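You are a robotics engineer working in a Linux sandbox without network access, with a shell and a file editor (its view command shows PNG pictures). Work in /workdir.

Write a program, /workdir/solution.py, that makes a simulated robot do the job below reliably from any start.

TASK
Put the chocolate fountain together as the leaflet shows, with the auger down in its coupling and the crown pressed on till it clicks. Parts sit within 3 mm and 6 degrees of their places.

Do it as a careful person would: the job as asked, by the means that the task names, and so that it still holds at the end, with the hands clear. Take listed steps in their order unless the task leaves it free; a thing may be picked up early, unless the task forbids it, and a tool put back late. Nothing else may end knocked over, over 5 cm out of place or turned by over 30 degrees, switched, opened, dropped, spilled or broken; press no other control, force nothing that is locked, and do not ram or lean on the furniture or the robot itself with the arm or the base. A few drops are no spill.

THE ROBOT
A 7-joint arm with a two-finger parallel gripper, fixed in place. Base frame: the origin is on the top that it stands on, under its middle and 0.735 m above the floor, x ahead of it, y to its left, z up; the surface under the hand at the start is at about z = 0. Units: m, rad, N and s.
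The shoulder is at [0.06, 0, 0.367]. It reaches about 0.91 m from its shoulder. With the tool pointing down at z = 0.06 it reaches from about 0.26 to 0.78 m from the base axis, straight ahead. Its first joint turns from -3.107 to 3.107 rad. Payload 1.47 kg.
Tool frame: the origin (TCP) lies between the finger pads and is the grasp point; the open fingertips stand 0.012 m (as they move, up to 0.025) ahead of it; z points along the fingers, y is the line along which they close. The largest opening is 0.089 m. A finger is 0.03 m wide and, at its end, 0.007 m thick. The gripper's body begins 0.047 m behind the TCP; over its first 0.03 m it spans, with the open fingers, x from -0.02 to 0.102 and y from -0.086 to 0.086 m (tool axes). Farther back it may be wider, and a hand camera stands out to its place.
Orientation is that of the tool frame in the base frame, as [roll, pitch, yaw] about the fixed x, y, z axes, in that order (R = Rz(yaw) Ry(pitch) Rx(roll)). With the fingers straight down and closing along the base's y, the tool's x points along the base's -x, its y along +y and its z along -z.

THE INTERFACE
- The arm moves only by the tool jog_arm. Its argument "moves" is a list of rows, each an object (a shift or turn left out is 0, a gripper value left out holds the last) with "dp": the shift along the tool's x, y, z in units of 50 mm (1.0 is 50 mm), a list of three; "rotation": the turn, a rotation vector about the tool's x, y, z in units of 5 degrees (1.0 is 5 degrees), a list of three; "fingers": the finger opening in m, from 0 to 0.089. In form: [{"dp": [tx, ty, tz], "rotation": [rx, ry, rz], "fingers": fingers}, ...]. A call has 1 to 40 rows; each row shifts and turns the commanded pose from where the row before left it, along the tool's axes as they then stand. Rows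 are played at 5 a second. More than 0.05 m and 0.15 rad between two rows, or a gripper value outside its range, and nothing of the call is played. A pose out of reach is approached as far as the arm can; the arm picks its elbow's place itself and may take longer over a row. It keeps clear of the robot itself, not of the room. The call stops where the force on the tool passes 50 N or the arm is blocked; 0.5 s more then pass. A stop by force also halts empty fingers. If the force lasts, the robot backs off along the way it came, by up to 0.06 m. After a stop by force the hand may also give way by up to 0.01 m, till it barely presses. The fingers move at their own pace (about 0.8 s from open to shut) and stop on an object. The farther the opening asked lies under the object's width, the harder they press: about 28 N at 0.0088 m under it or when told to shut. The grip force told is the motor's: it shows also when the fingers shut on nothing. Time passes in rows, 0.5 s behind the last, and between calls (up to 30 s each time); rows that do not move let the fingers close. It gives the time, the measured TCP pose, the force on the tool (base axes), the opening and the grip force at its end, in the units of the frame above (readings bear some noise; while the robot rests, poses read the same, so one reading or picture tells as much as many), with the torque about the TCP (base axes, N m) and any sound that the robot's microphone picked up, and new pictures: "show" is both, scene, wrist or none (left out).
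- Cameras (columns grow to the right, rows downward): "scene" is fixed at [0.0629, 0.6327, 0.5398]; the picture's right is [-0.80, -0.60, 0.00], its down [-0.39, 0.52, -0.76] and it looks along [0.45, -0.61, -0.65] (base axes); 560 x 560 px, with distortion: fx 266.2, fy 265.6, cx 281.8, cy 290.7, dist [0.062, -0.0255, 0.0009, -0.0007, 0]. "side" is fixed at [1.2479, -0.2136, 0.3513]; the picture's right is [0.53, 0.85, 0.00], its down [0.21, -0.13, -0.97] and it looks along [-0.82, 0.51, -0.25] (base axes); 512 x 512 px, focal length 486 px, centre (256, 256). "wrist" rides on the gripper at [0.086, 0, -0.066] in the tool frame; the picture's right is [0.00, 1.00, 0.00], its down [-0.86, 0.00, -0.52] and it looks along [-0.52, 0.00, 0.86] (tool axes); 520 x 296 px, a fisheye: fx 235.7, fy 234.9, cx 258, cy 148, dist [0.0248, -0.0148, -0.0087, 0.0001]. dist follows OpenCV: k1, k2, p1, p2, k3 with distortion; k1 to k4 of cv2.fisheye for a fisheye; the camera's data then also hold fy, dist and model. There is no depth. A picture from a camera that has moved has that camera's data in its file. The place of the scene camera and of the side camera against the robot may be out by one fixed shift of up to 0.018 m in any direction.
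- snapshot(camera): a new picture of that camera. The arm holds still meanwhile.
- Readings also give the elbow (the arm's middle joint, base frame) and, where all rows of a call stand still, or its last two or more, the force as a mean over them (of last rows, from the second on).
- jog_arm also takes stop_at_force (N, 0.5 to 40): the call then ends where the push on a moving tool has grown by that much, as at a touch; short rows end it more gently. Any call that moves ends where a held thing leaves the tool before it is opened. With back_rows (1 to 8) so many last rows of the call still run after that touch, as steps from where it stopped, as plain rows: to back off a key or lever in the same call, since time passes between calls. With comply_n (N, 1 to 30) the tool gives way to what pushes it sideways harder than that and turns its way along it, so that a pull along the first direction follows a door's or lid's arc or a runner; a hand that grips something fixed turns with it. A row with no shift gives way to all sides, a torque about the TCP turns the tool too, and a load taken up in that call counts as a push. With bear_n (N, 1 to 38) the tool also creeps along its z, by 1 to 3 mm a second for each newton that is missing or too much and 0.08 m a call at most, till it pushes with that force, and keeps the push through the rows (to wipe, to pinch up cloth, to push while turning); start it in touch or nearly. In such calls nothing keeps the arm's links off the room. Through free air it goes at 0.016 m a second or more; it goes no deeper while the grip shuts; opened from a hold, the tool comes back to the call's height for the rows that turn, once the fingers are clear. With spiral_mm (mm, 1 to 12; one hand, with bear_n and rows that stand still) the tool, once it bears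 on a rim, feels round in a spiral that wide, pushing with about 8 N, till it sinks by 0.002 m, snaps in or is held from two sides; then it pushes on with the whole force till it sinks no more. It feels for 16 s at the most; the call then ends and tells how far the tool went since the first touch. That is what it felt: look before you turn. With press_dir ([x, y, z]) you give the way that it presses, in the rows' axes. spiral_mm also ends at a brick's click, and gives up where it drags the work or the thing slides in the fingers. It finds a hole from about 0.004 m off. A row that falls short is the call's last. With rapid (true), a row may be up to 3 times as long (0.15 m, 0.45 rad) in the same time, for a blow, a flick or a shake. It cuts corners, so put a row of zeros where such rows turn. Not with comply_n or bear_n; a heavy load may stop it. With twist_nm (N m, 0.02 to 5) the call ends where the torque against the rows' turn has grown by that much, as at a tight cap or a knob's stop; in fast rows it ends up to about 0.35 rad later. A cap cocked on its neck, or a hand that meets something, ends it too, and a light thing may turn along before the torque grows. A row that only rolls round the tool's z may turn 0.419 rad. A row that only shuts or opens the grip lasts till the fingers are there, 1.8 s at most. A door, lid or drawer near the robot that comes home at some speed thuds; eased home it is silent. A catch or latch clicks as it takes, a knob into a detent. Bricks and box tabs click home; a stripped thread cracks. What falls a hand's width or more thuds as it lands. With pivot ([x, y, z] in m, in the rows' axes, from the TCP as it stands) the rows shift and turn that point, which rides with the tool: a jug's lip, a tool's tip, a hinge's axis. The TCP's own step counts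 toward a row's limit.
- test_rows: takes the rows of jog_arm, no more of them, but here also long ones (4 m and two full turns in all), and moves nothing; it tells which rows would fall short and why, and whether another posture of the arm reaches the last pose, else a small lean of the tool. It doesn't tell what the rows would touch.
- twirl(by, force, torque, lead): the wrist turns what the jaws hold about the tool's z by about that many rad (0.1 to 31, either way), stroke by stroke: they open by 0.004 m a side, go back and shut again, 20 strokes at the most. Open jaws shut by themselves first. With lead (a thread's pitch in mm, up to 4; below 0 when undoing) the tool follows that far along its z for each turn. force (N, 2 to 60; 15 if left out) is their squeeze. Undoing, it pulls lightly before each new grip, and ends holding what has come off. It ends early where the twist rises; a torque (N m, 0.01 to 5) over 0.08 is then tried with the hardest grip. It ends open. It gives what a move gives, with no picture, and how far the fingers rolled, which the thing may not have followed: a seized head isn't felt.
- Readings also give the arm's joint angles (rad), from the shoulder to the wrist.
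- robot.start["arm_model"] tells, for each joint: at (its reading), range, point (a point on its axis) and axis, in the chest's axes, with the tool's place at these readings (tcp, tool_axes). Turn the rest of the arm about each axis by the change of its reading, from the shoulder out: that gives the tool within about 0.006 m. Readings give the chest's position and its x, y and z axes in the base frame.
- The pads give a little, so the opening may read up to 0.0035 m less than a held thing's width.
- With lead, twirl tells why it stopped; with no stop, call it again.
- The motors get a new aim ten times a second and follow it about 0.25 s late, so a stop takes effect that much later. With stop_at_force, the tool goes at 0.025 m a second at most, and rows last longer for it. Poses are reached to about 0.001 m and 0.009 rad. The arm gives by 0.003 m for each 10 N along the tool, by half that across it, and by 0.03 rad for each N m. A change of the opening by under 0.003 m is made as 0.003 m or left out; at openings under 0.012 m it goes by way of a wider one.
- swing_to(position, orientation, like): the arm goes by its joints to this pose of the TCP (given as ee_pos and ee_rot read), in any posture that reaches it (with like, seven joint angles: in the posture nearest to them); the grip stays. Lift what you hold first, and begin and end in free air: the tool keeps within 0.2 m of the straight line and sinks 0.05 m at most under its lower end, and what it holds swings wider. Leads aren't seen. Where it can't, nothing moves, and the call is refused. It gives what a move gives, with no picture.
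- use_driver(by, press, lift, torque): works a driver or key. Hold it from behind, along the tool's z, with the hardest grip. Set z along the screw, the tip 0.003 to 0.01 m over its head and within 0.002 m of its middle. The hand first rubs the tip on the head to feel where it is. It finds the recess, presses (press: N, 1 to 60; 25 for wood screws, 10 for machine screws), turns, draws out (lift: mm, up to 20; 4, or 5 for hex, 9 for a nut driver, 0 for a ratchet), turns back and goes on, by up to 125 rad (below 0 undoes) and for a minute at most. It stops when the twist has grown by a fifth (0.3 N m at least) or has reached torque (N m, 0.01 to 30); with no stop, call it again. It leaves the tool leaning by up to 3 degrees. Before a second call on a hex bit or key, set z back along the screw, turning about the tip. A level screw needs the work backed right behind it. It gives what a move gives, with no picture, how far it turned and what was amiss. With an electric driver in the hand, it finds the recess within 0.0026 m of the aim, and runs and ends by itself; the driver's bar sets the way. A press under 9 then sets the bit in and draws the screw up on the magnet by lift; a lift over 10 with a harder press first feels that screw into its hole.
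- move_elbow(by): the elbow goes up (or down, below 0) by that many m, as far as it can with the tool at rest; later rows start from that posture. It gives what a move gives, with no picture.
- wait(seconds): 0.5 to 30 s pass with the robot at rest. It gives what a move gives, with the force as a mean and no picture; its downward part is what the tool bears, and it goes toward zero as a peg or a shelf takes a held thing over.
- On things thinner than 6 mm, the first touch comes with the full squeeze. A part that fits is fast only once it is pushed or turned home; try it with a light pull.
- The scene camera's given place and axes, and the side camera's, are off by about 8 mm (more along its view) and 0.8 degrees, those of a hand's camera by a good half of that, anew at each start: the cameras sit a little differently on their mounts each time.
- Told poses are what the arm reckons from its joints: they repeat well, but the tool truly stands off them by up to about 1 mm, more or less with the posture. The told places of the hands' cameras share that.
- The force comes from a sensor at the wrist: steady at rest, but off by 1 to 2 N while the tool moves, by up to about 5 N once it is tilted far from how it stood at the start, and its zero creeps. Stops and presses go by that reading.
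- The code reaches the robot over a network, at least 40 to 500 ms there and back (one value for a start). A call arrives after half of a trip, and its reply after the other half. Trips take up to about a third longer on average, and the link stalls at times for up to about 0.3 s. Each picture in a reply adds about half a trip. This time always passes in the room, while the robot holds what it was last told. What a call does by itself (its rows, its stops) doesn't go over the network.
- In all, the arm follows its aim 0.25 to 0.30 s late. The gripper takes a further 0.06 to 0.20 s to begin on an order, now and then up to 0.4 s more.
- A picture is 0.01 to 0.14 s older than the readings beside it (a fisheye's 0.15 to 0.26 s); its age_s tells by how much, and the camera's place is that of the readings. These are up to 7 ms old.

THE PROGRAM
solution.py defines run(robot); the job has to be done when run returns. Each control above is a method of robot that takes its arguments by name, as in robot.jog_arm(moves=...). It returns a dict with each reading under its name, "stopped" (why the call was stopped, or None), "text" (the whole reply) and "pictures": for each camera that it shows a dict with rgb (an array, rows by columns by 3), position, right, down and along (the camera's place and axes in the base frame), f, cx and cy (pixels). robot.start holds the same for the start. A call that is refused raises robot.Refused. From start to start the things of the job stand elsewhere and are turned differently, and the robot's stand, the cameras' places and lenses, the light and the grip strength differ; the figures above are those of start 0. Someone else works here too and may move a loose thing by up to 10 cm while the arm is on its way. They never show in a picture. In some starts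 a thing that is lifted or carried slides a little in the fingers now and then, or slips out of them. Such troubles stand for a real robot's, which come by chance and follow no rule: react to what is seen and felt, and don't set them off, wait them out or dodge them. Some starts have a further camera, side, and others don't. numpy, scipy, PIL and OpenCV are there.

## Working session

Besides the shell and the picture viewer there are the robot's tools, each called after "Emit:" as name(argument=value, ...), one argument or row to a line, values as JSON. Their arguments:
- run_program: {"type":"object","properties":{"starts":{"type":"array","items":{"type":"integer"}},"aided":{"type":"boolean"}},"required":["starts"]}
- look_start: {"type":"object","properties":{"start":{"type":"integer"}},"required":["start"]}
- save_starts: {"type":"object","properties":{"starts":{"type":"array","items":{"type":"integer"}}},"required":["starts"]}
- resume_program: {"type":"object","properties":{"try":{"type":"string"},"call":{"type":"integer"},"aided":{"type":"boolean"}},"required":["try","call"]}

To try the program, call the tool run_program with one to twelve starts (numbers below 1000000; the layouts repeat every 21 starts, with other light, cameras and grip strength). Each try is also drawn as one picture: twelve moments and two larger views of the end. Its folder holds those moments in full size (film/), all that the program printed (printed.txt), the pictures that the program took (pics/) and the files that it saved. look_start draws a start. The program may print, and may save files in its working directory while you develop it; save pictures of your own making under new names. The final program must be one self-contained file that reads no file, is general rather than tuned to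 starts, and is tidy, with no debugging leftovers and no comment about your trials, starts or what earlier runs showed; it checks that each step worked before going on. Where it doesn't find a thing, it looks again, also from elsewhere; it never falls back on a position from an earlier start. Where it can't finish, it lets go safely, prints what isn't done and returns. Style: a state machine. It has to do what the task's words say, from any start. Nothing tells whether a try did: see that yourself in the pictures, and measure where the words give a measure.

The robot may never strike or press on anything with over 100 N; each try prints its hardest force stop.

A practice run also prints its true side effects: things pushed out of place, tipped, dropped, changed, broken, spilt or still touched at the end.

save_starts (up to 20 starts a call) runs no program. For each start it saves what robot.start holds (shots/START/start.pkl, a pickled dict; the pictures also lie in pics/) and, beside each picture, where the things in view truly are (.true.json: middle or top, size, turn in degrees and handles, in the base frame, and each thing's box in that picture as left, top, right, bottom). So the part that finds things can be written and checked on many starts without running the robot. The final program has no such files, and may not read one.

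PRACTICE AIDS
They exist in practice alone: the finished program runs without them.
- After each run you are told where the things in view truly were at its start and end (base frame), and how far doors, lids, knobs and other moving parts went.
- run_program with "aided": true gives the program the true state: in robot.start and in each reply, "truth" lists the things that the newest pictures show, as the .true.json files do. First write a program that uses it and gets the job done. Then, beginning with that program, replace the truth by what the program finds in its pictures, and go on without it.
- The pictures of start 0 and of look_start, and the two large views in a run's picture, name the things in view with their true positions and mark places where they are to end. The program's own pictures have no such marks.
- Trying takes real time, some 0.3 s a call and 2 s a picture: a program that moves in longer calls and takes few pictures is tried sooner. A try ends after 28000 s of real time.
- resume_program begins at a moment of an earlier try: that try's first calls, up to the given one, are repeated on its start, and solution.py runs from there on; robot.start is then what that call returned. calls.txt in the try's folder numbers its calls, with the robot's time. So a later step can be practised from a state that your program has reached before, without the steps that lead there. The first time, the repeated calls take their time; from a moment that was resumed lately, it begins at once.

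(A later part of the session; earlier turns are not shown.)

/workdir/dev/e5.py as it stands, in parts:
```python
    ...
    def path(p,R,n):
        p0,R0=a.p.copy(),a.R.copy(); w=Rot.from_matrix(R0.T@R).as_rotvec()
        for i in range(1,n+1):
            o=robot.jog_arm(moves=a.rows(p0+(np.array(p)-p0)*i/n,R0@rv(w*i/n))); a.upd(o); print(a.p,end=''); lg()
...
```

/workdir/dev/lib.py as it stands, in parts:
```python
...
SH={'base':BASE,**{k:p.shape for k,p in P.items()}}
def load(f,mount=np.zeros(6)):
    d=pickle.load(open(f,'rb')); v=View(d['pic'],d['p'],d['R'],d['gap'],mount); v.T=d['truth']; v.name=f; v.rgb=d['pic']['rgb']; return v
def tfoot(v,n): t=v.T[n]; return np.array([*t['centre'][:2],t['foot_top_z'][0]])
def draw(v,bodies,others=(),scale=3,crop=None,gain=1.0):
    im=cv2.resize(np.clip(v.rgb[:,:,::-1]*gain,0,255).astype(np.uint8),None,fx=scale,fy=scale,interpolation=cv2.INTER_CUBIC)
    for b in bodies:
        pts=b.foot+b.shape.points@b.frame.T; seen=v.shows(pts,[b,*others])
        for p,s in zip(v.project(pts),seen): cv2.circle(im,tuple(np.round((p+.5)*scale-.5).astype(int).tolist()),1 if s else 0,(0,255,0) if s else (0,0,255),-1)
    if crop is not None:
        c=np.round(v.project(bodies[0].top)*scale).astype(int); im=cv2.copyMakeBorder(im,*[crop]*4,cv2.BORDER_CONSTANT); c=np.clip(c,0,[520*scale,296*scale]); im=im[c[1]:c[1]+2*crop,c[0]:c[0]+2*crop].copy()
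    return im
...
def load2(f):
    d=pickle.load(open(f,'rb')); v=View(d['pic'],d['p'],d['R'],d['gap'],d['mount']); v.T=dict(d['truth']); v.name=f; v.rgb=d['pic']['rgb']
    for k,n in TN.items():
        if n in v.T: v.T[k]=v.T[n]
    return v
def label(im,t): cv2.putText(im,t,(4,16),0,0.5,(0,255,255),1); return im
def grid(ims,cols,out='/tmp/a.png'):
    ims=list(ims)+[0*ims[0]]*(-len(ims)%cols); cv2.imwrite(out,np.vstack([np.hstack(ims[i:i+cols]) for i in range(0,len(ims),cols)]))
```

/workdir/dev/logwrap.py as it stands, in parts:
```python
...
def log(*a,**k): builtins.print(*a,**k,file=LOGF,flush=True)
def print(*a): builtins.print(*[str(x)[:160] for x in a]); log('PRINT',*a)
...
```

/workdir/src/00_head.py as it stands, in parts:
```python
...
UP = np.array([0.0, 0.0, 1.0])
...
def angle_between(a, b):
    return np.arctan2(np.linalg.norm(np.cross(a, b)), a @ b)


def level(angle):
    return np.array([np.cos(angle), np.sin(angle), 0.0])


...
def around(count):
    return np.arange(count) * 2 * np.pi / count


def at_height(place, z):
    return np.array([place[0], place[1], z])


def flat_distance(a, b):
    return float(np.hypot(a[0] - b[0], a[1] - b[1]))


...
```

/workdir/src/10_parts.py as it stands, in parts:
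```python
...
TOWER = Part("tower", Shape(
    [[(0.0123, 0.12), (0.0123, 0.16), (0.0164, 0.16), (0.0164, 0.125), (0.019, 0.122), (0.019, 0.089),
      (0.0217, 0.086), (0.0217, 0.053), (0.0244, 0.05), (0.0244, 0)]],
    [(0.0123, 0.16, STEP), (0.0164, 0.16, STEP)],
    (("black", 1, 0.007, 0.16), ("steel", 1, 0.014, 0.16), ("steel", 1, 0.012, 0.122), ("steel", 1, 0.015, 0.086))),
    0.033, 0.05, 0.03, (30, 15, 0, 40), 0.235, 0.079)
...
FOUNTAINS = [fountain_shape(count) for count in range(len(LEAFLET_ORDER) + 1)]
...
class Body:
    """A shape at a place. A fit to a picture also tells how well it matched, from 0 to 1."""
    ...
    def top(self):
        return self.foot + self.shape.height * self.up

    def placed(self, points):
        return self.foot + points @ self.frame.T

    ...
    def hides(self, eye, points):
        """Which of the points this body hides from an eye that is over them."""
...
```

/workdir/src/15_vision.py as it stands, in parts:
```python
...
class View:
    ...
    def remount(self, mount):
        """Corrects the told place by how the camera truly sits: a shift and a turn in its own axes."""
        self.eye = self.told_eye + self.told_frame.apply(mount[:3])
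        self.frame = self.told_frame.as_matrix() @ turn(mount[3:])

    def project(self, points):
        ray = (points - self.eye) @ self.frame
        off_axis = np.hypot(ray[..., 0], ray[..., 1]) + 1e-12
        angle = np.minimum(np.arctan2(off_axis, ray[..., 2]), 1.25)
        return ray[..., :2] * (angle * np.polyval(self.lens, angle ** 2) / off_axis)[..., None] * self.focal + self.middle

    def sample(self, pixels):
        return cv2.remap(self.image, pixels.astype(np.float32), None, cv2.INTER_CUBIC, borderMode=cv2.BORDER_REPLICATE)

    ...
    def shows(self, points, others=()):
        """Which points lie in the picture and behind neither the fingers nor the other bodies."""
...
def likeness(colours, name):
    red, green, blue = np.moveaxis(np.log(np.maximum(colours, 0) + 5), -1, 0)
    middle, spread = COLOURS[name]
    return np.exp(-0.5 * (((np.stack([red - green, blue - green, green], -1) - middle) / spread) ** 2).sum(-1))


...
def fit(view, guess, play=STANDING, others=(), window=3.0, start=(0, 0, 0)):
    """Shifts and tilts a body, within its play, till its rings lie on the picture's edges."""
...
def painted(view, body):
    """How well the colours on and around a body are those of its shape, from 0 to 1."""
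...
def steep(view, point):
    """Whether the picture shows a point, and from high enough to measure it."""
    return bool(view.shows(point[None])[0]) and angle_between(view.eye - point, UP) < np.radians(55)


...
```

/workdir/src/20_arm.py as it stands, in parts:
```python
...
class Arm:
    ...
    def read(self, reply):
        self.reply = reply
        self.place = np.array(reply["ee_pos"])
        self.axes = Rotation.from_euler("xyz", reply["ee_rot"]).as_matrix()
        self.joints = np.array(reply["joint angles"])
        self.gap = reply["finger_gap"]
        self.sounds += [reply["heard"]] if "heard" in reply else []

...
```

```bash
cd /workdir && for s in 4 8; do echo == $s; grep -E "^(STATE|PRINT|EVENT|  ERR|  REFUSED)" runs/015_start$s/log.txt | cut -c1-260 | head -40; done
```

```text
== 4
STATE survey basin t 0 # 0 cpu 1
  ERR survey basin axis [-0.9, 2.4] {'basin': [1.1, -1.0], 'large tier': [1.4, -1.3], 'medium tier': [1.8, -1.1], 'lump sieve': [1.6, -1.3], 'small tier': [1.4, -1.1], 'crown': [1.6, -1.3], 'auger': [1.5, -1.1], 'drive coupling': [1.1, -1.6], 'tower': [1.5, 0.
STATE see_fountain basin t 65.6 # 24 cpu 33
  ERR see_fountain basin axis [1.1, -0.9] turn 0.2
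STATE grasp basin t 81.7 # 31 cpu 33
  ERR grasp basin axis [1.1, -0.9] held [0.2, -1.1, -0.0] tilt 0
STATE lift basin t 99.4 # 45 cpu 34
  ERR lift basin axis [1.1, -0.9] held [0.4, -1.4, 0.1] tilt 0
STATE carry basin t 104.0 # 50 cpu 35
  ERR carry basin axis [-1.4, 6.8] held [-0.3, -2.1, 0.4] tilt 1
STATE seat basin t 113.5 # 57 cpu 35
EVENT inhand basin 59 116.3 [-3.4, 1.1, -0.9] tilt 7 [0.459, 0.271, 0.118] gap 0.0571 stopped in row 4: the force on the tool changed by as much as was asked; the commanded pose now lies on the row's line, as far along as the tool got
  ERR seat basin axis [-1.4, 6.8]
STATE inspect basin t 133.8 # 65 cpu 35
  ERR inspect basin axis [-1.4, 6.8] foot [0.0, 0.0, 75.0] tilt 0
STATE review basin t 135.0 # 67 cpu 35
  ERR review basin axis [-1.4, 6.8] foot [0.0, 0.0, 75.0] tilt 0
STATE search basin t 146.7 # 74 cpu 36
  ERR search basin axis [-1.4, 6.8]
PRINT search, basin: it is not to be seen
STATE back_off basin t 194.9 # 99 cpu 42
  ERR back_off basin axis [-1.4, 6.8]
STATE see_fountain basin t 197.2 # 100 cpu 42
  ERR see_fountain basin axis [-1.4, 6.8] turn 0.2
PRINT see_fountain, basin: the fountain is not to be seen
STATE back_off basin t 221.3 # 116 cpu 43
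  ERR back_off basin axis [-1.4, 6.8]
STATE see_fountain basin t 223.0 # 117 cpu 43
  ERR see_fountain basin axis [-1.4, 6.8] turn 0.2
PRINT see_fountain, basin: the fountain is not to be seen
STATE back_off basin t 246.6 # 133 cpu 45
  ERR back_off basin axis [-1.4, 6.8]
STATE see_fountain basin t 248.3 # 134 cpu 45
  ERR see_fountain basin axis [-1.4, 6.8] turn 0.2
PRINT see_fountain, basin: the fountain is not to be seen
STATE back_off basin t 272.0 # 150 cpu 47
  ERR back_off basin axis [-1.4, 6.8]
STATE see_fountain basin t 273.8 # 151 cpu 47
  ERR see_fountain basin axis [-1.4, 6.8] turn 0.2
PRINT see_fountain, basin: the fountain is not to be seen
== 8
STATE survey basin t 0 # 0 cpu 1
  ERR survey basin axis [-0.6, -0.1] {'basin': [-0.6, -0.6], 'large tier': [-0.8, -1.0], 'medium tier': [-1.5, -0.9], 'lump sieve': [-0.8, -1.0], 'small tier': [-0.6, -0.1], 'crown': [-2.0, -0.4], 'tower': [0.2, -0.2], 'auger': [-0.7, -0.9], 'drive coupling': 
STATE see_fountain basin t 22.4 # 14 cpu 26
  ERR see_fountain basin axis [0.7, -1.7] turn 0.1
STATE grasp basin t 58.1 # 21 cpu 26
  ERR grasp basin axis [0.7, -1.7] held [-0.6, 0.5, 0.0] tilt 0
STATE lift basin t 76.4 # 36 cpu 28
  ERR lift basin axis [0.7, -1.7] held [0.0, 0.4, -0.4] tilt 0
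STATE carry basin t 80.3 # 41 cpu 28
  ERR carry basin axis [0.6, -2.1] held [1.2, -0.7, 0.0] tilt 0
STATE seat basin t 87.0 # 48 cpu 28
EVENT inhand basin 55 112.3 [2.0, 1.6, -1.4] tilt 0 [0.46, 0.258, 0.094] gap 0.0568 stopped in row 1: the force on the tool changed by as much as was asked; the commanded pose now lies on the row's line, as far along as the tool got
  ERR seat basin axis [0.6, -0.1]
STATE inspect basin t 115.1 # 57 cpu 28
  ERR inspect basin axis [0.2, -1.1] foot [0.0, 0.0, 75.0] tilt 0
STATE grasp drive coupling t 116.1 # 59 cpu 28
  ERR grasp drive coupling axis [0.2, -1.1] held [0.5, -1.0, -0.0] tilt 0 sq -0.7
STATE lift drive coupling t 132.0 # 74 cpu 30
  ERR lift drive coupling axis [0.2, -1.1] held [0.4, -0.9, -0.5] tilt 0 sq -0.7
STATE carry drive coupling t 134.4 # 77 cpu 30
  ERR carry drive coupling axis [0.0, -2.1] held [0.1, -0.8, -0.9] tilt 1 sq -1.0
STATE seat drive coupling t 140.6 # 84 cpu 30
  ERR seat drive coupling axis [0.0, -2.1]
STATE inspect drive coupling t 146.5 # 88 cpu 30
  ERR inspect drive coupling axis [0.2, -2.1] foot [0.0, 0.0, 87.0] tilt 0
STATE grasp auger t 147.5 # 90 cpu 30
  ERR grasp auger axis [0.2, -2.1] held [1.5, -0.9, -0.5] tilt 1 sq 0.1
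STATE lift auger t 160.4 # 103 cpu 31
  ERR lift auger axis [0.2, -2.1] held [1.4, -0.6, -0.7] tilt 1 sq 0.1
STATE carry auger t 162.8 # 106 cpu 31
  ERR carry auger axis [0.2, -1.1] held [1.5, -0.5, -0.3] tilt 1 sq 0.7
STATE seat auger t 169.4 # 112 cpu 31
  ERR seat auger axis [0.2, -1.1]
STATE inspect auger t 176.0 # 117 cpu 31
  ERR inspect auger axis [0.3, -1.7] foot [0.0, -1.0, 101.0] tilt 0
STATE grasp tower t 177.0 # 119 cpu 31
  ERR grasp tower axis [0.3, -1.7]
PRINT grasp, tower: it is not where it was
STATE back_off tower t 181.3 # 124 cpu 31
  ERR back_off tower axis [0.3, -1.7]
```

```bash
cd /workdir && for s in 1 18 9 10 11 12; do echo == $s; grep -E "^(PRINT|EVENT|  REFUSED)" runs/015_start$s/log.txt | cut -c1-220 | head -30; done; ls runs/015_start4 | head -50
```

```text
== 1
EVENT moved large tier 174 241.7 [0.334, -0.604, 0.019] [0.337, -0.615, 0.019] -90.0 -89.0 0 tcp [0.2076, -0.6835, 0.0433]
EVENT moved large tier 175 243.1 [0.337, -0.615, 0.019] [0.34, -0.633, 0.019] -89.0 -89.0 0 tcp [0.2075, -0.6834, 0.0432]
EVENT inhand small tier 287 374.9 [-2.9, 0.7, 5.0] tilt 1 [0.26, -0.411, 0.199] gap 0.0575 None
EVENT moved crown 332 425.0 [0.262, -0.414, 0.244] [0.26, -0.411, 0.244] -44.0 -44.0 0 tcp [0.261, -0.4101, 0.3052]
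PRINT The fountain is together and its crown has clicked.
== 18
EVENT moved auger 62 123.6 [0.681, -0.226, 0.071] [0.674, -0.23, 0.072] -177.0 -178.0 8 tcp [0.7165, -0.2278, 0.0464]
PRINT lift, lump sieve: it slid in the fingers
EVENT inhand lump sieve 175 278.8 [-4.5, 0.6, 1.4] tilt 0 [0.214, -0.168, 0.017] gap 0.0732 None
EVENT inhand crown 319 506.7 [-44.4, -38.7, 56.9] tilt 0 [0.125, -0.197, 0.019] gap 0.0436 the held thing left the tool; the commanded pose is now the measured one
PRINT carry, crown: a swing was stopped: the held thing left the tool; the commanded pose is now the measured one
PRINT The fountain is together and its crown has clicked.
== 9
PRINT lift, lump sieve: it slid in the fingers
EVENT inhand lump sieve 169 236.8 [-5.9, -0.6, 3.0] tilt 0 [0.271, 0.032, 0.017] gap 0.0724 None
EVENT inhand crown 323 437.4 [-0.9, 2.4, 1.2] tilt 0 [0.459, 0.241, 0.282] gap None None
EVENT moved crown 348 469.9 [0.499, 0.201, 0.244] [0.496, 0.198, 0.244] 15.0 15.0 0 tcp [0.4952, 0.2003, 0.3019]
PRINT The fountain is together and its crown has clicked.
== 10
EVENT moved base 14 50.3 [0.41, 0.26, 0.05] [0.401, 0.192, 0.05] 0.0 1.0 0 tcp [0.3771, 0.3036, 0.1327]
EVENT moved base 15 51.6 [0.401, 0.192, 0.05] [0.398, 0.172, 0.05] 1.0 0.0 0 tcp [0.3776, 0.3039, 0.1329]
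PRINT grasp, tower: it is not where it was
PRINT The fountain is together and its crown has clicked.
== 11
PRINT lift, lump sieve: it slid in the fingers
EVENT inhand lump sieve 165 218.2 [-3.1, 0.3, 1.8] tilt 0 [0.676, -0.365, 0.017] gap 0.0724 None
PRINT lift, lump sieve: it slid in the fingers
EVENT inhand lump sieve 185 240.3 [-3.6, -0.2, 1.8] tilt 0 [0.676, -0.365, 0.017] gap 0.0724 None
PRINT lift, lump sieve: it slid in the fingers
EVENT inhand lump sieve 205 260.0 [-4.2, 0.2, 2.0] tilt 0 [0.677, -0.366, 0.017] gap 0.0731 None
EVENT inhand lump sieve 231 292.3 [-4.0, 0.5, 1.8] tilt 0 [0.509, -0.139, 0.092] gap 0.0724 None
EVENT moved small tier 305 378.4 [0.595, -0.295, 0.019] [0.63, -0.255, 0.019] -45.0 -47.0 0 tcp [0.5922, -0.2971, 0.0566]
PRINT grasp, small tier: it has moved
EVENT moved crown 387 475.3 [0.514, -0.142, 0.245] [0.51, -0.14, 0.244] 1.0 1.0 0 tcp [0.5172, -0.144, 0.2698]
PRINT The fountain is together and its crown has clicked.
== 12
PRINT lift, medium tier: a move was stopped: stopped in row 3: the held thing left the tool; the commanded pose is now the measured one
EVENT inhand small tier 293 456.5 [-2.1, -0.2, 2.3] tilt 3 [0.472, -0.216, 0.32] gap 0.0416 None
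PRINT The fountain is together and its crown has clicked.
004_survey_basin.pkl
007_survey_basin.pkl
010_survey_basin.pkl
013_survey_basin.pkl
017_survey_basin.pkl
021_survey_basin.pkl
024_survey_basin.pkl
027_see_fountain_basin.pkl
031_see_fountain_basin.pkl
037_grasp_basin.pkl
041_grasp_basin.pkl
045_grasp_basin.pkl
050_lift_basin.pkl
056_carry_basin.pkl
067_inspect_basin.pkl
071_review_basin.pkl
074_review_basin.pkl
077_search_basin.pkl
080_search_basin.pkl
083_search_basin.pkl
086_search_basin.pkl
089_search_basin.pkl
092_search_basin.pkl
096_search_basin.pkl
099_search_basin.pkl
103_see_fountain_basin.pkl
107_see_fountain_basin.pkl
110_see_fountain_basin.pkl
113_see_fountain_basin.pkl
116_see_fountain_basin.pkl
120_see_fountain_basin.pkl
124_see_fountain_basin.pkl
127_see_fountain_basin.pkl
130_see_fountain_basin.pkl
133_see_fountain_basin.pkl
137_see_fountain_basin.pkl
141_see_fountain_basin.pkl
144_see_fountain_basin.pkl
147_see_fountain_basin.pkl
150_see_fountain_basin.pkl
154_see_fountain_basin.pkl
158_see_fountain_basin.pkl
161_see_fountain_basin.pkl
164_see_fountain_basin.pkl
167_see_fountain_basin.pkl
171_see_fountain_basin.pkl
175_see_fountain_basin.pkl
178_see_fountain_basin.pkl
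181_see_fountain_basin.pkl
184_see_fountain_basin.pkl
```

```bash
cd /workdir && cat > dev/v1.py <<'E'
exec(open('/workdir/dev/lib.py').read())
d='runs/015_start4/'
ims=[]
for f,cnt in (('056_carry_basin',0),('067_inspect_basin',1),('071_review_basin',1),('074_review_basin',1),('103_see_fountain_basin',1),('107_see_fountain_basin',1)):
    v=load2(d+f+'.pkl'); ax=at_height(tfoot(v,'base'),0)
    b=fit(v,Body(FOUNTAINS[cnt],ax)); print(f,b.match,(b.foot-ax)*1000)
    ims.append(label(draw(v,[b],scale=2,gain=1.3),f))
grid(ims,2)
E
python dev/v1.py
```

```text
056_carry_basin 0.30565692822666296 [-0.78 -0.58  0.  ]
067_inspect_basin 0.5539272958979718 [-0.32 -0.55  0.  ]
071_review_basin 0.6197452268948416 [ 0.29 -0.76  0.  ]
074_review_basin 0.6137326347489146 [1.01 0.14 0.  ]
103_see_fountain_basin 0.550730134332883 [0.42 0.51 0.  ]
107_see_fountain_basin 0.5621478127020553 [ 1.02 -0.02  0.  ]
```

View /tmp/a.png

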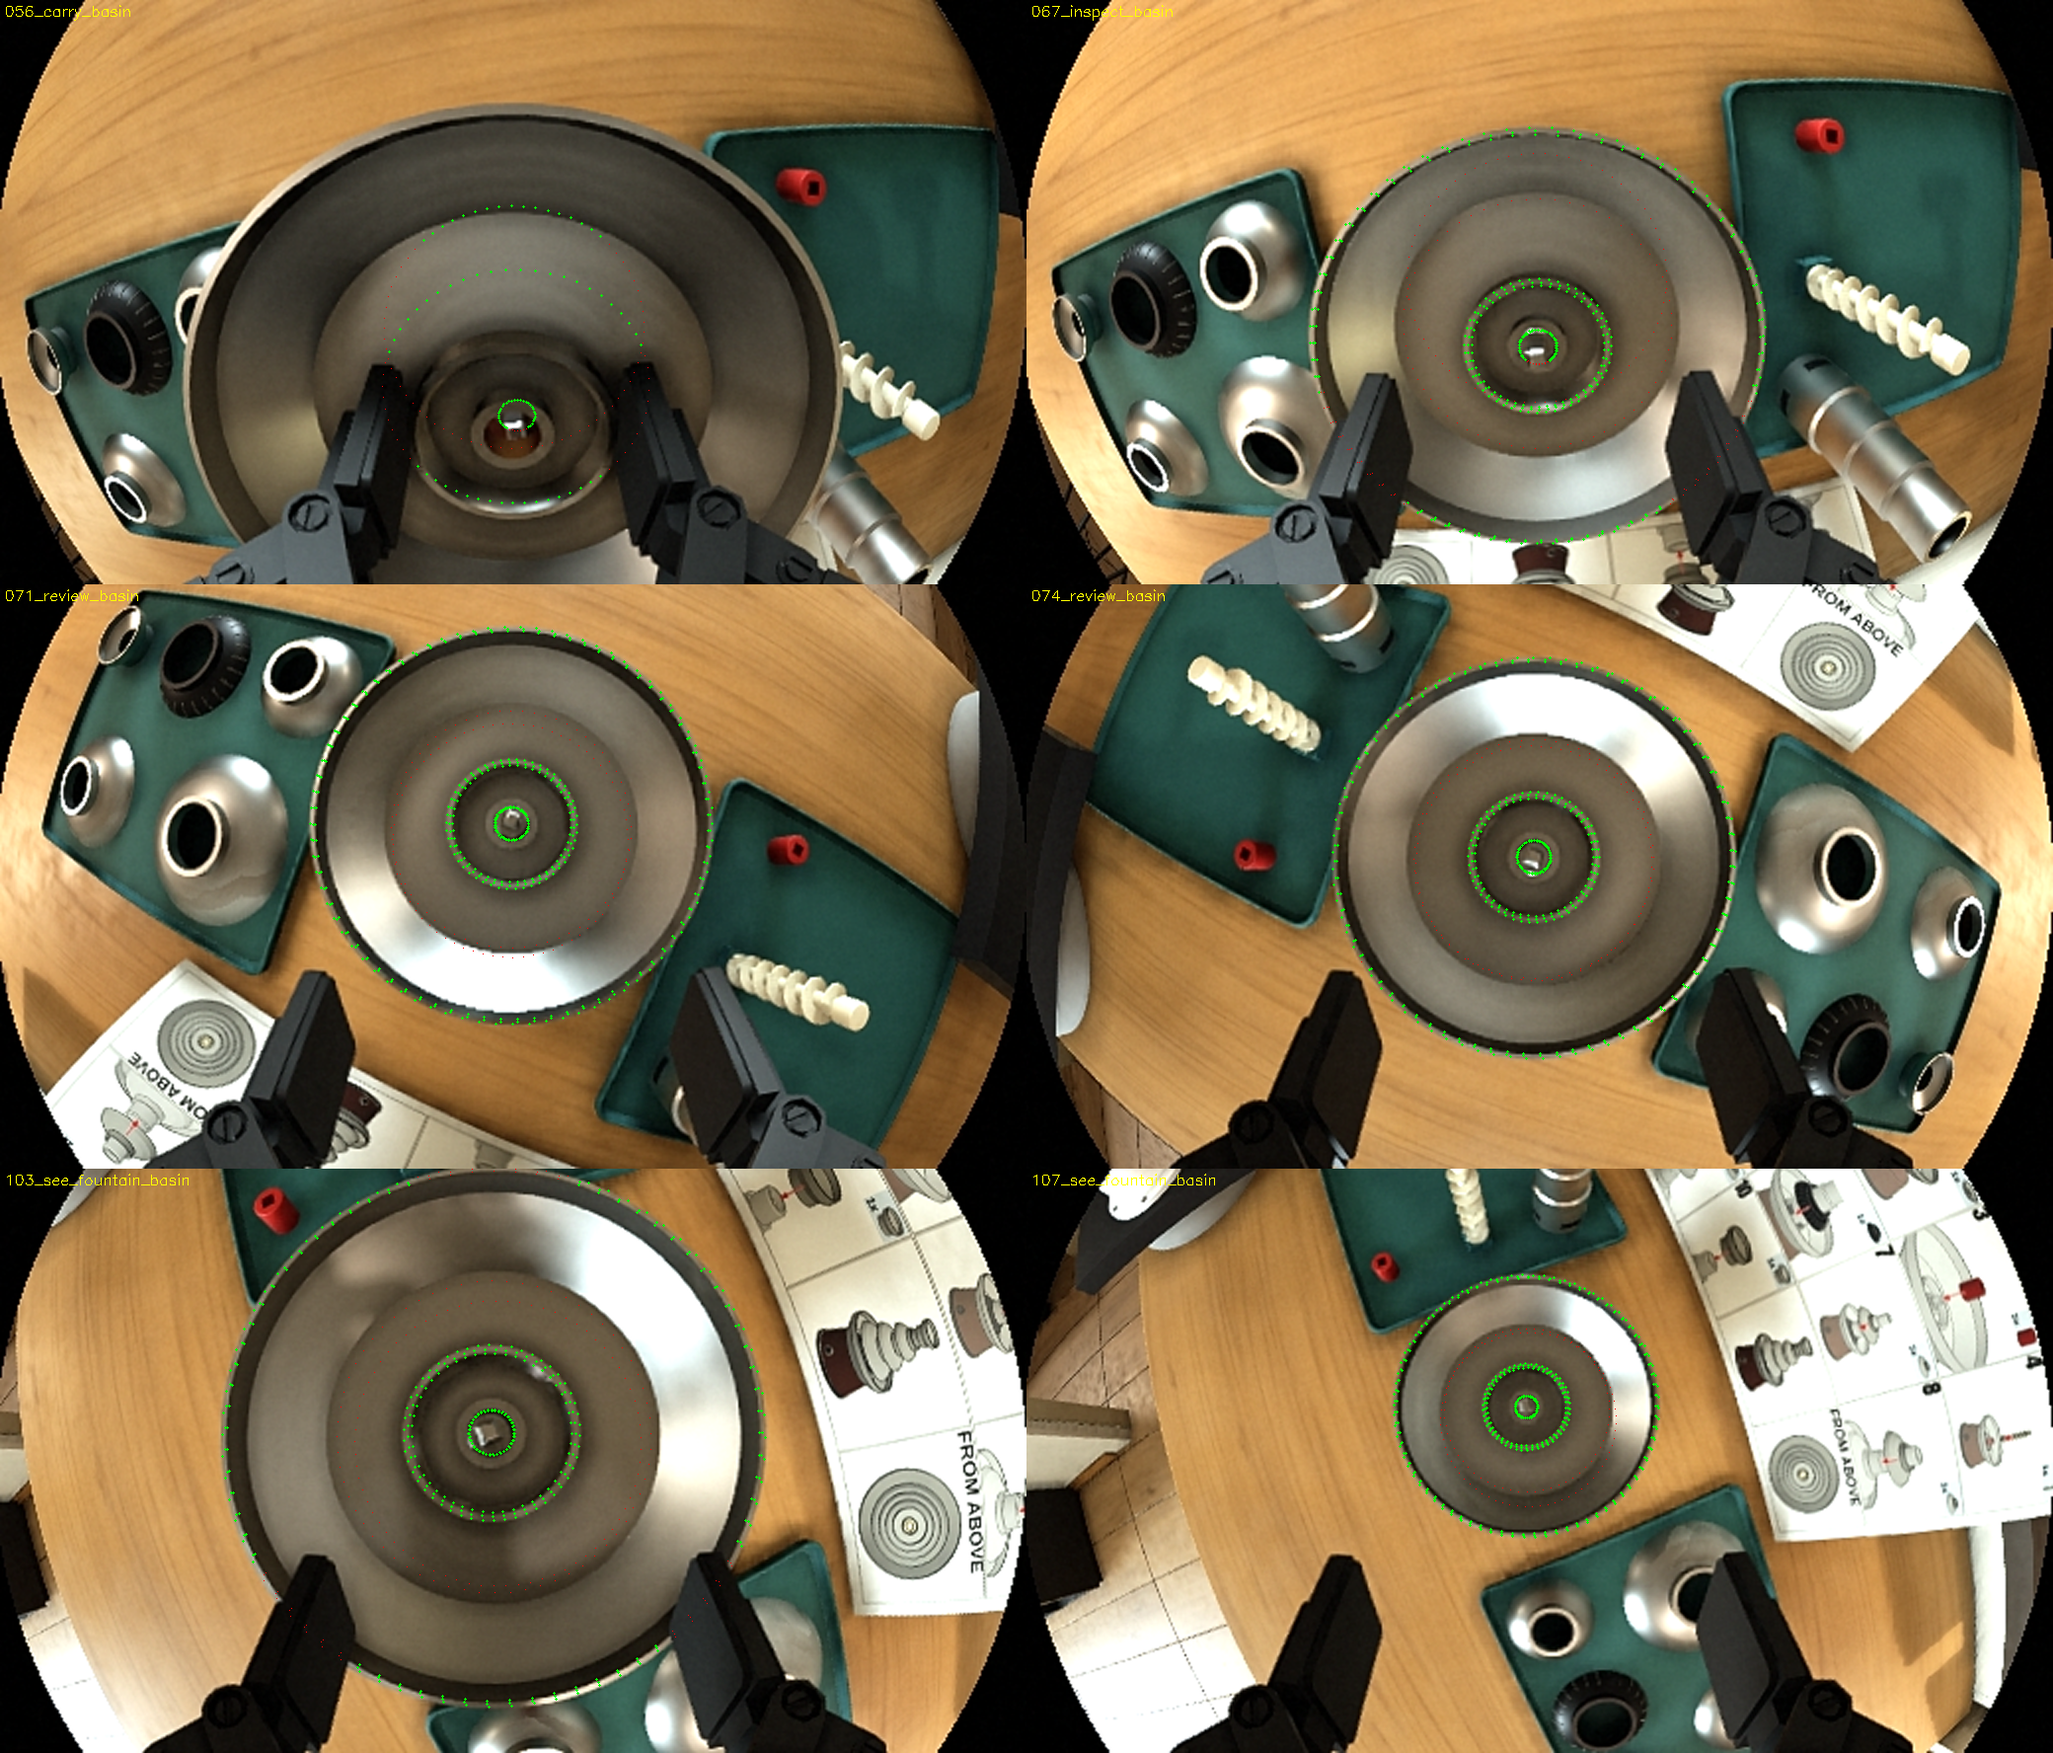

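```bash
cd /workdir && cat > dev/rel.py <<'E'
import re,sys,glob,numpy as np,collections
R=collections.defaultdict(list)
for d in sorted(sum([glob.glob(f'/workdir/runs/{p}_start*') for p in sys.argv[1:]],[])):
    L=open(d+'/log.txt').read().splitlines(); prev=None; t0=None
    for i,l in enumerate(L):
        m=re.match(r'  ERR (lift|carry) (.*?) axis (\[.*?\]) held (\[.*?\])',l)
        if m:
            a=np.array(eval(m[3])); h=np.array(eval(m[4]))
            if m[1]=='lift': prev=a
            else: last=(np.hypot(*(prev-h[:2])),np.hypot(*(a-h[:2])),h[2])
        m=re.match(r'STATE (\w+) (.*?) t ([\d.]+)',l)
        if m:
            if t0 is not None: R[t0[0]].append((*last,float(m[3])-t0[1],d.split('start')[1])); t0=None
            if m[1]=='seat': t0=(m[2],float(m[3]))
for k,v in R.items(): print(f'{k:15s}',' '.join(f'[{s}] {a:.1f}>{b:.1f} {t:.0f}s' for a,b,z,t,s in v))
E
python dev/rel.py 014 015; grep -E "ERR (grasp|lift) lump" runs/015_start{9,11,18,1}/log.txt | cut -c1-150
```

```text
basin           [18] 0.1>1.1 9s [3] 0.6>1.0 7s [5] 2.2>0.5 8s [1] 1.0>1.8 10s [10] 0.6>0.6 8s [11] 0.7>1.9 7s [12] 0.7>3.8 12s [18] 0.6>0.4 11s [4] 1.8>9.0 20s [8] 1.1>1.5 28s [9] 1.3>1.1 9s
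drive coupling  [18] 1.5>1.2 11s [3] 1.2>1.6 14s [5] 1.2>1.0 9s [1] 2.1>0.4 9s [10] 0.9>1.0 10s [11] 0.9>0.8 10s [12] 5.1>4.1 42s [18] 0.9>0.4 19s [8] 0.3>1.3 6s [9] 0.8>0.2 9s
auger           [18] 1.7>2.0 24s [3] 1.1>0.4 6s [5] 1.1>0.4 7s [1] 0.4>0.3 8s [10] 0.9>0.9 10s [11] 1.0>0.4 7s [12] 0.8>0.5 8s [18] 1.4>1.6 7s [8] 2.1>1.4 7s [9] 0.9>1.4 9s
tower           [3] 2.1>3.1 33s [5] 0.7>0.8 17s [1] 1.1>0.6 13s [10] 0.2>0.6 13s [11] 0.6>0.4 15s [12] 2.0>1.9 14s [18] 0.5>1.1 16s [9] 2.6>3.3 15s
lump sieve      [3] 1.1>0.6 13s [5] 1.9>1.8 19s [1] 1.0>0.8 12s [10] 0.6>0.5 25s [11] 0.1>0.6 12s [12] 1.9>1.5 16s [18] 1.5>1.6 33s [9] 1.4>0.9 13s
large tier      [3] 1.0>1.7 12s [5] 2.0>1.3 13s [1] 1.5>1.3 13s [10] 1.0>1.2 14s [11] 2.1>1.6 15s [12] 0.5>0.7 14s [18] 1.7>1.3 13s [9] 0.9>1.0 13s
medium tier     [3] 1.1>0.7 11s [5] 0.6>0.8 14s [1] 1.0>0.6 13s [10] 0.7>1.5 14s [11] 1.2>1.6 10s [12] 2.8>1.7 14s [18] 1.3>1.6 11s [9] 1.2>0.4 11s
small tier      [3] 2.2>1.7 11s [5] 1.2>1.3 11s [1] 0.8>1.1 9s [10] 1.2>1.5 12s [11] 1.8>1.3 10s [12] 1.7>1.8 9s [18] 0.3>0.2 9s [9] 1.6>0.8 8s
crown           [3] 1.0>0.8 8s [5] 1.2>0.4 8s [1] 1.2>0.8 8s [10] 1.4>1.2 7s [11] 1.8>2.0 6s [12] 1.1>1.7 9s [18] 3.5>3.6 10s [9] 1.7>1.7 9s
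runs/015_start9/log.txt:  ERR grasp lump sieve axis [-0.6, -0.7] held [0.2, 0.2, 0.5] tilt 0
runs/015_start9/log.txt:  ERR lift lump sieve axis [-0.6, -0.7] held [0.5, 0.6, -9.7] tilt 0
runs/015_start9/log.txt:  ERR grasp lump sieve axis [-0.6, -0.7] held [0.1, 0.4, -0.5] tilt 0
runs/015_start9/log.txt:  ERR lift lump sieve axis [-0.6, -0.7] held [0.1, 0.7, -0.5] tilt 0
runs/015_start11/log.txt:  ERR grasp lump sieve axis [0.4, -0.4] held [0.4, -0.2, -0.5] tilt 0
runs/015_start11/log.txt:  ERR lift lump sieve axis [0.4, -0.4] held [-0.9, -1.0, -8.8] tilt 0
runs/015_start11/log.txt:  ERR grasp lump sieve axis [0.4, -0.4] held [0.2, -1.0, -0.5] tilt 0
runs/015_start11/log.txt:  ERR lift lump sieve axis [0.4, -0.4] held [0.1, -0.5, -8.6] tilt 0
runs/015_start11/log.txt:  ERR grasp lump sieve axis [0.4, -0.4] held [-0.6, -0.6, -0.5] tilt 0
runs/015_start11/log.txt:  ERR lift lump sieve axis [0.4, -0.4] held [-0.1, -1.4, -8.1] tilt 0
runs/015_start11/log.txt:  ERR grasp lump sieve axis [0.4, -0.4] held [-0.2, -0.5, -0.5] tilt 0
runs/015_start11/log.txt:  ERR lift lump sieve axis [0.4, -0.4] held [-0.4, -1.0, -7.9] tilt 0
runs/015_start18/log.txt:  ERR grasp lump sieve axis [1.0, -0.2] held [0.5, 0.0, -0.5] tilt 0
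runs/015_start18/log.txt:  ERR lift lump sieve axis [1.0, -0.2] held [0.2, 0.4, -9.5] tilt 0
runs/015_start18/log.txt:  ERR grasp lump sieve axis [1.0, -0.2] held [0.2, -0.4, -0.5] tilt 0
runs/015_start18/log.txt:  ERR lift lump sieve axis [1.0, -0.2] held [0.2, -0.1, -0.6] tilt 0
runs/015_start1/log.txt:  ERR grasp lump sieve axis [-0.1, -0.2] held [0.1, 0.7, -0.5] tilt 0
runs/015_start1/log.txt:  ERR lift lump sieve axis [-0.1, -0.2] held [0.5, 1.3, 0.2] tilt 0
```

```bash
cd /workdir && cat > dev/v2.py <<'E'
exec(open('/workdir/dev/lib.py').read())
ims=[]
for f in sorted(glob.glob('runs/015_start8/*_tower.pkl'))[:5]+sorted(glob.glob('runs/015_start10/*grasp_tower.pkl'))[:1]+sorted(glob.glob('runs/015_start1/*grasp_tower.pkl'))[:1]+sorted(glob.glob('runs/015_start12/*grasp_tower.pkl'))[:1]:
    v=load2(f); ft=tfoot(v,'tower')
    b=fit(v,Body(TOWER.shape,ft)); 
    sh=[]
    for colour, sign, radius, z in b.shape.paint:
        points = b.placed(np.array([radius * level(angle) + z * UP for angle in around(24)])); c=v.sample(v.project(points)[None])[0]
        sh.append(round(float(likeness(c,colour).mean()),2))
    print(f,round(b.match,2),(b.foot-ft)*1000,round(painted(v,b),2),sh)
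    ims.append(label(draw(v,[b],scale=2,crop=170),f[9:]))
grid(ims,4)
E
python dev/v2.py
```

```text
runs/015_start8/124_grasp_tower.pkl 0.7 [1.51 0.02 0.  ] 0.22 [0.29, 0.91, 0.32, 0.49]
runs/015_start8/129_search_tower.pkl 0.65 [ 1.3   0.05 -0.  ] 0.38 [0.36, 0.95, 0.35, 0.48]
runs/015_start8/132_search_tower.pkl 0.74 [ 0.01 -0.29 -0.  ] 0.54 [0.37, 0.97, 0.4, 0.5]
runs/015_start8/135_search_tower.pkl 0.0 [0. 0. 0.] 0.0 [0.09, 0.38, 0.43, 0.39]
runs/015_start8/139_search_tower.pkl 0.0 [0. 0. 0.] 0.0 [0.26, 0.25, 0.31, 0.29]
runs/015_start10/134_grasp_tower.pkl 0.66 [0.46 0.13 0.  ] 0.22 [0.55, 0.84, 0.27, 0.36]
runs/015_start1/139_grasp_tower.pkl 0.72 [-1.08 -0.11  0.  ] 0.96 [0.59, 0.98, 0.44, 0.51]
runs/015_start12/130_grasp_tower.pkl 0.67 [1.83 0.65 0.  ] 0.88 [0.42, 0.88, 0.63, 0.67]
```

View /tmp/a.png

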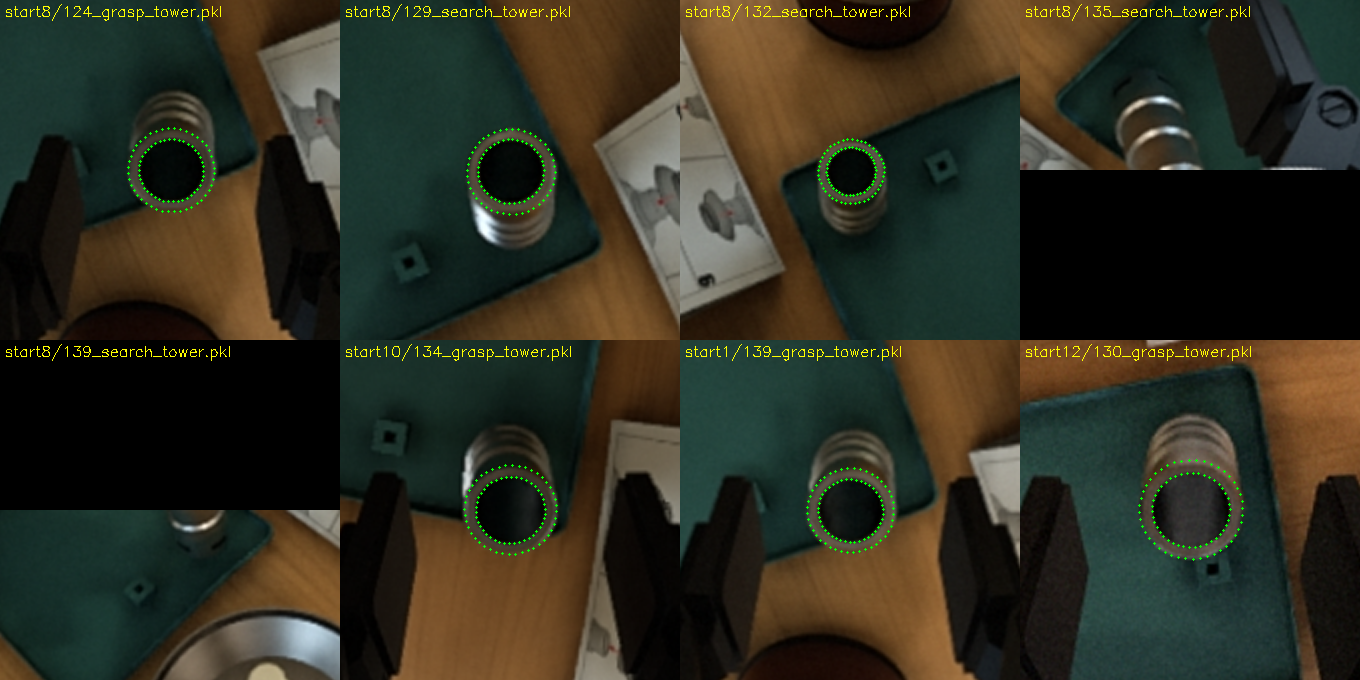

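```bash
cd /workdir && cat > dev/v3.py <<'E'
exec(open('/workdir/dev/lib.py').read())
import collections,os
R=collections.defaultdict(list)
files=[f for p in sys.argv[1:] for f in sorted(glob.glob(f'runs/{p}_start*/*.pkl')) if any(k in f for k in('survey','grasp','search','see_f'))]
final={}
for f in files:
    d=os.path.dirname(f)
    if d not in final: final[d]=pickle.load(open(sorted(glob.glob(d+'/*.pkl'))[-1],'rb'))['mount']
    v=load2(f); v.remount(final[d])
    bodies={k:Body(SH[k],tfoot(v,k)) for k in SH if k in v.T and tfoot(v,k)[2]<0.007}
    if 'basin' not in bodies: bodies.pop('base',0)
    for k,b in bodies.items():
        if not steep(v,b.top): continue
        if np.linalg.norm(v.eye-b.top)>0.7: continue
        if 'grasp' in f and k not in f: continue
        if any(o.hides(v.eye,b.top[None])[0] for n,o in bodies.items() if n!=k): continue
        g=fit(v,b)
        if flat_distance(g.foot,b.foot)>0.005: g=b
        cols=[]
        for colour, sign, radius, z in b.shape.paint:
            points = g.placed(np.array([radius * level(angle) + z * UP for angle in around(24)])); cols.append((v.sample(v.project(points)[None])[0],v.shows(points)))
        R[k].append((f,g.match,painted(v,g),cols,np.linalg.norm(v.eye-b.top),angle_between(v.eye-b.top,UP)))
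pickle.dump(dict(R),open('/tmp/cols.pkl','wb'))
for k,v in R.items():
    m=np.array([x[1] for x in v]); p=np.array([x[2] for x in v]); q=[2,10,25,50]
    print(f'{k:9s} n={len(v)} match',np.percentile(m,q),'paint',np.percentile(p,q),'prod',np.percentile(m*p,q))
    for i,(colour,sign,r,z) in enumerate(SH[k].paint):
        sh=[(likeness(x[3][i][0],colour)[x[3][i][1]] if sign>0 else 1-likeness(x[3][i][0],colour)[x[3][i][1]]).sum()/max(8,x[3][i][1].sum()) for x in v]
        c=np.log(np.maximum(np.vstack([x[3][i][0][x[3][i][1]] for x in v]),0)+5); f=np.column_stack([c[:,0]-c[:,1],c[:,2]-c[:,1],c[:,1]])
        print('     ',colour,sign,r,z,'share',np.percentile(sh,q),'' if sign<0 else ('5/50/95',np.percentile(f,[5,50,95],axis=0).T.round(2).tolist()))
E
OMP_NUM_THREADS=1 python dev/v3.py 013 014 015 | cut -c1-200
```

```text
base      n=82 match [0.45 0.51 0.57 0.65] paint [0.03 1.   1.   1.  ] prod [0.02 0.46 0.56 0.63]
      maroon 1 0.02 0.075 share [0.17 0.57 0.72 0.8 ] ('5/50/95', [[0.42, 0.67, 0.8], [-0.47, -0.36, -0.24], [3.09, 3.42, 3.98]])
      maroon 1 0.05 0.075 share [0.2  0.64 0.76 0.83] ('5/50/95', [[0.47, 0.66, 0.79], [-0.48, -0.37, -0.26], [3.17, 3.51, 3.94]])
      maroon -1 0.1 0.03 share [0.87 0.93 0.95 0.97] 
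coupling  n=176 match [0.46 0.56 0.66 0.74] paint [0.18 0.55 1.   1.  ] prod [0.09 0.32 0.65 0.73]
      red 1 0.0065 0.026 share [0.32 0.5  0.72 0.86] ('5/50/95', [[0.87, 1.22, 1.49], [-0.24, -0.15, -0.05], [2.21, 3.45, 3.82]])
      red 1 0.006 0.013 share [0.24 0.34 0.52 0.63] ('5/50/95', [[0.9, 1.36, 1.84], [-0.26, -0.16, -0.01], [1.89, 3.13, 3.73]])
      red -1 0.02 0.015 share [0.79 0.87 0.99 1.  ] 
basin     n=111 match [0.35 0.49 0.67 0.73] paint [0.67 0.95 1.   1.  ] prod [0.33 0.48 0.63 0.72]
      steel 1 0.018 0.003 share [0.37 0.45 0.59 0.7 ] ('5/50/95', [[0.09, 0.14, 0.22], [-0.32, -0.25, -0.17], [3.47, 3.93, 4.23]])
      steel 1 0.045 0.003 share [0.64 0.73 0.8  0.9 ] ('5/50/95', [[0.07, 0.12, 0.2], [-0.29, -0.22, -0.13], [4.02, 4.39, 4.62]])
      steel 1 0.07 0.015 share [0.45 0.59 0.62 0.7 ] ('5/50/95', [[-0.06, 0.1, 0.18], [-0.33, -0.2, 0.02], [3.45, 4.21, 5.27]])
      steel -1 0.092 0.035 share [0.91 0.97 0.98 0.99] 
auger     n=167 match [0.11 0.28 0.52 0.66] paint [0.   0.   0.74 1.  ] prod [0.   0.   0.32 0.63]
      cream 1 0.004 0.133 share [0.   0.03 0.45 0.89] ('5/50/95', [[-0.57, 0.07, 0.15], [-0.31, -0.21, -0.06], [3.61, 5.07, 5.3]])
      steel 1 0.005 0.08 share [0.   0.53 0.69 0.76] ('5/50/95', [[0.01, 0.08, 0.19], [-0.41, -0.23, -0.13], [4.08, 4.82, 5.31]])
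      steel 1 0.005 0.03 share [0.37 0.52 0.67 0.75] ('5/50/95', [[0.01, 0.09, 0.2], [-0.42, -0.23, -0.13], [4.09, 4.81, 5.29]])
      steel -1 0.02 0.03 share [0.72 0.75 0.77 0.8 ] 
      cream -1 0.014 0.133 share [0.58 0.71 0.77 0.81] 
tower     n=166 match [0.35 0.57 0.63 0.68] paint [0.15 0.28 0.46 0.88] prod [0.1  0.17 0.29 0.56]
      black 1 0.007 0.16 share [0.36 0.45 0.5  0.61] ('5/50/95', [[-0.29, -0.03, 0.15], [-0.25, -0.05, 0.08], [1.72, 2.22, 3.56]])
      steel 1 0.014 0.16 share [0.47 0.76 0.83 0.9 ] ('5/50/95', [[0.02, 0.11, 0.19], [-0.29, -0.19, -0.07], [3.93, 4.49, 4.75]])
      steel 1 0.012 0.122 share [0.29 0.35 0.45 0.52] ('5/50/95', [[-0.23, 0.06, 0.26], [-0.4, -0.16, -0.01], [2.24, 4.15, 4.9]])
      steel 1 0.015 0.086 share [0.17 0.29 0.37 0.5 ] ('5/50/95', [[-0.34, 0.02, 0.25], [-0.39, -0.16, 0.0], [3.27, 4.15, 4.97]])
sieve     n=162 match [0.42 0.48 0.56 0.64] paint [0.4  0.75 0.92 1.  ] prod [0.23 0.41 0.49 0.59]
      black 1 0.0369 0.006000000000000001 share [0.47 0.51 0.57 0.64] ('5/50/95', [[-0.13, 0.05, 0.2], [-0.24, -0.12, 0.09], [2.26, 3.15, 4.52]])
      black -1 0.0519 0 share [0.66 0.71 0.82 0.89] 
      black 1 0.014939999999999998 0.025 share [0.28 0.39 0.43 0.49] ('5/50/95', [[-0.49, -0.26, 0.02], [-0.24, -0.13, 0.05], [1.79, 2.4, 3.34]])
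large     n=208 match [0.41 0.55 0.62 0.66] paint [0.2  0.47 0.76 1.  ] prod [0.13 0.28 0.47 0.61]
      steel 1 0.053899999999999997 0.007999999999999998 share [0.59 0.63 0.68 0.72] ('5/50/95', [[-0.09, 0.01, 0.1], [-0.22, -0.15, 0.02], [3.99, 4.5, 5.42]])
      steel -1 0.0689 0 share [0.56 0.94 0.99 1.  ] 
      black 1 0.01332 0.03 share [0.2  0.31 0.4  0.49] ('5/50/95', [[-0.51, -0.25, 0.04], [-0.25, -0.1, 0.05], [1.78, 2.23, 3.25]])
medium    n=142 match [0.45 0.53 0.59 0.65] paint [0.86 1.   1.   1.  ] prod [0.45 0.53 0.57 0.63]
      steel 1 0.0419 0.007999999999999998 share [0.62 0.72 0.73 0.76] ('5/50/95', [[-0.1, 0.04, 0.13], [-0.24, -0.17, 0.03], [4.05, 4.48, 5.32]])
      steel -1 0.0569 0 share [0.79 0.87 0.92 0.99] 
      black 1 0.0117 0.03 share [0.42 0.45 0.5  0.54] ('5/50/95', [[-0.35, -0.09, 0.11], [-0.26, -0.09, 0.06], [1.62, 1.99, 3.0]])
small     n=220 match [0.38 0.49 0.59 0.67] paint [0.17 0.57 0.8  1.  ] prod [0.07 0.37 0.47 0.61]
      steel 1 0.031 0.007999999999999998 share [0.55 0.61 0.67 0.7 ] ('5/50/95', [[-0.08, 0.03, 0.16], [-0.27, -0.15, 0.02], [3.63, 4.54, 5.54]])
      steel -1 0.046 0 share [0.3  0.86 0.99 1.  ] 
      black 1 0.0102 0.03 share [0.31 0.36 0.42 0.48] ('5/50/95', [[-0.46, -0.16, 0.14], [-0.25, -0.07, 0.08], [1.7, 2.06, 3.02]])
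crown     n=116 match [0.26 0.65 0.73 0.82] paint [0.18 0.85 1.   1.  ] prod [0.08 0.6  0.7  0.8 ]
      black 1 0.007 0.0135 share [0.21 0.41 0.48 0.55] ('5/50/95', [[-0.38, -0.04, 0.28], [-0.36, -0.15, 0.02], [1.71, 2.22, 3.15]])
      steel 1 0.018 0.018 share [0.49 0.67 0.73 0.79] ('5/50/95', [[-0.05, 0.1, 0.21], [-0.28, -0.16, -0.02], [3.8, 4.47, 5.35]])
      steel -1 0.035 0.025 share [0.62 0.85 0.91 0.98] 
```

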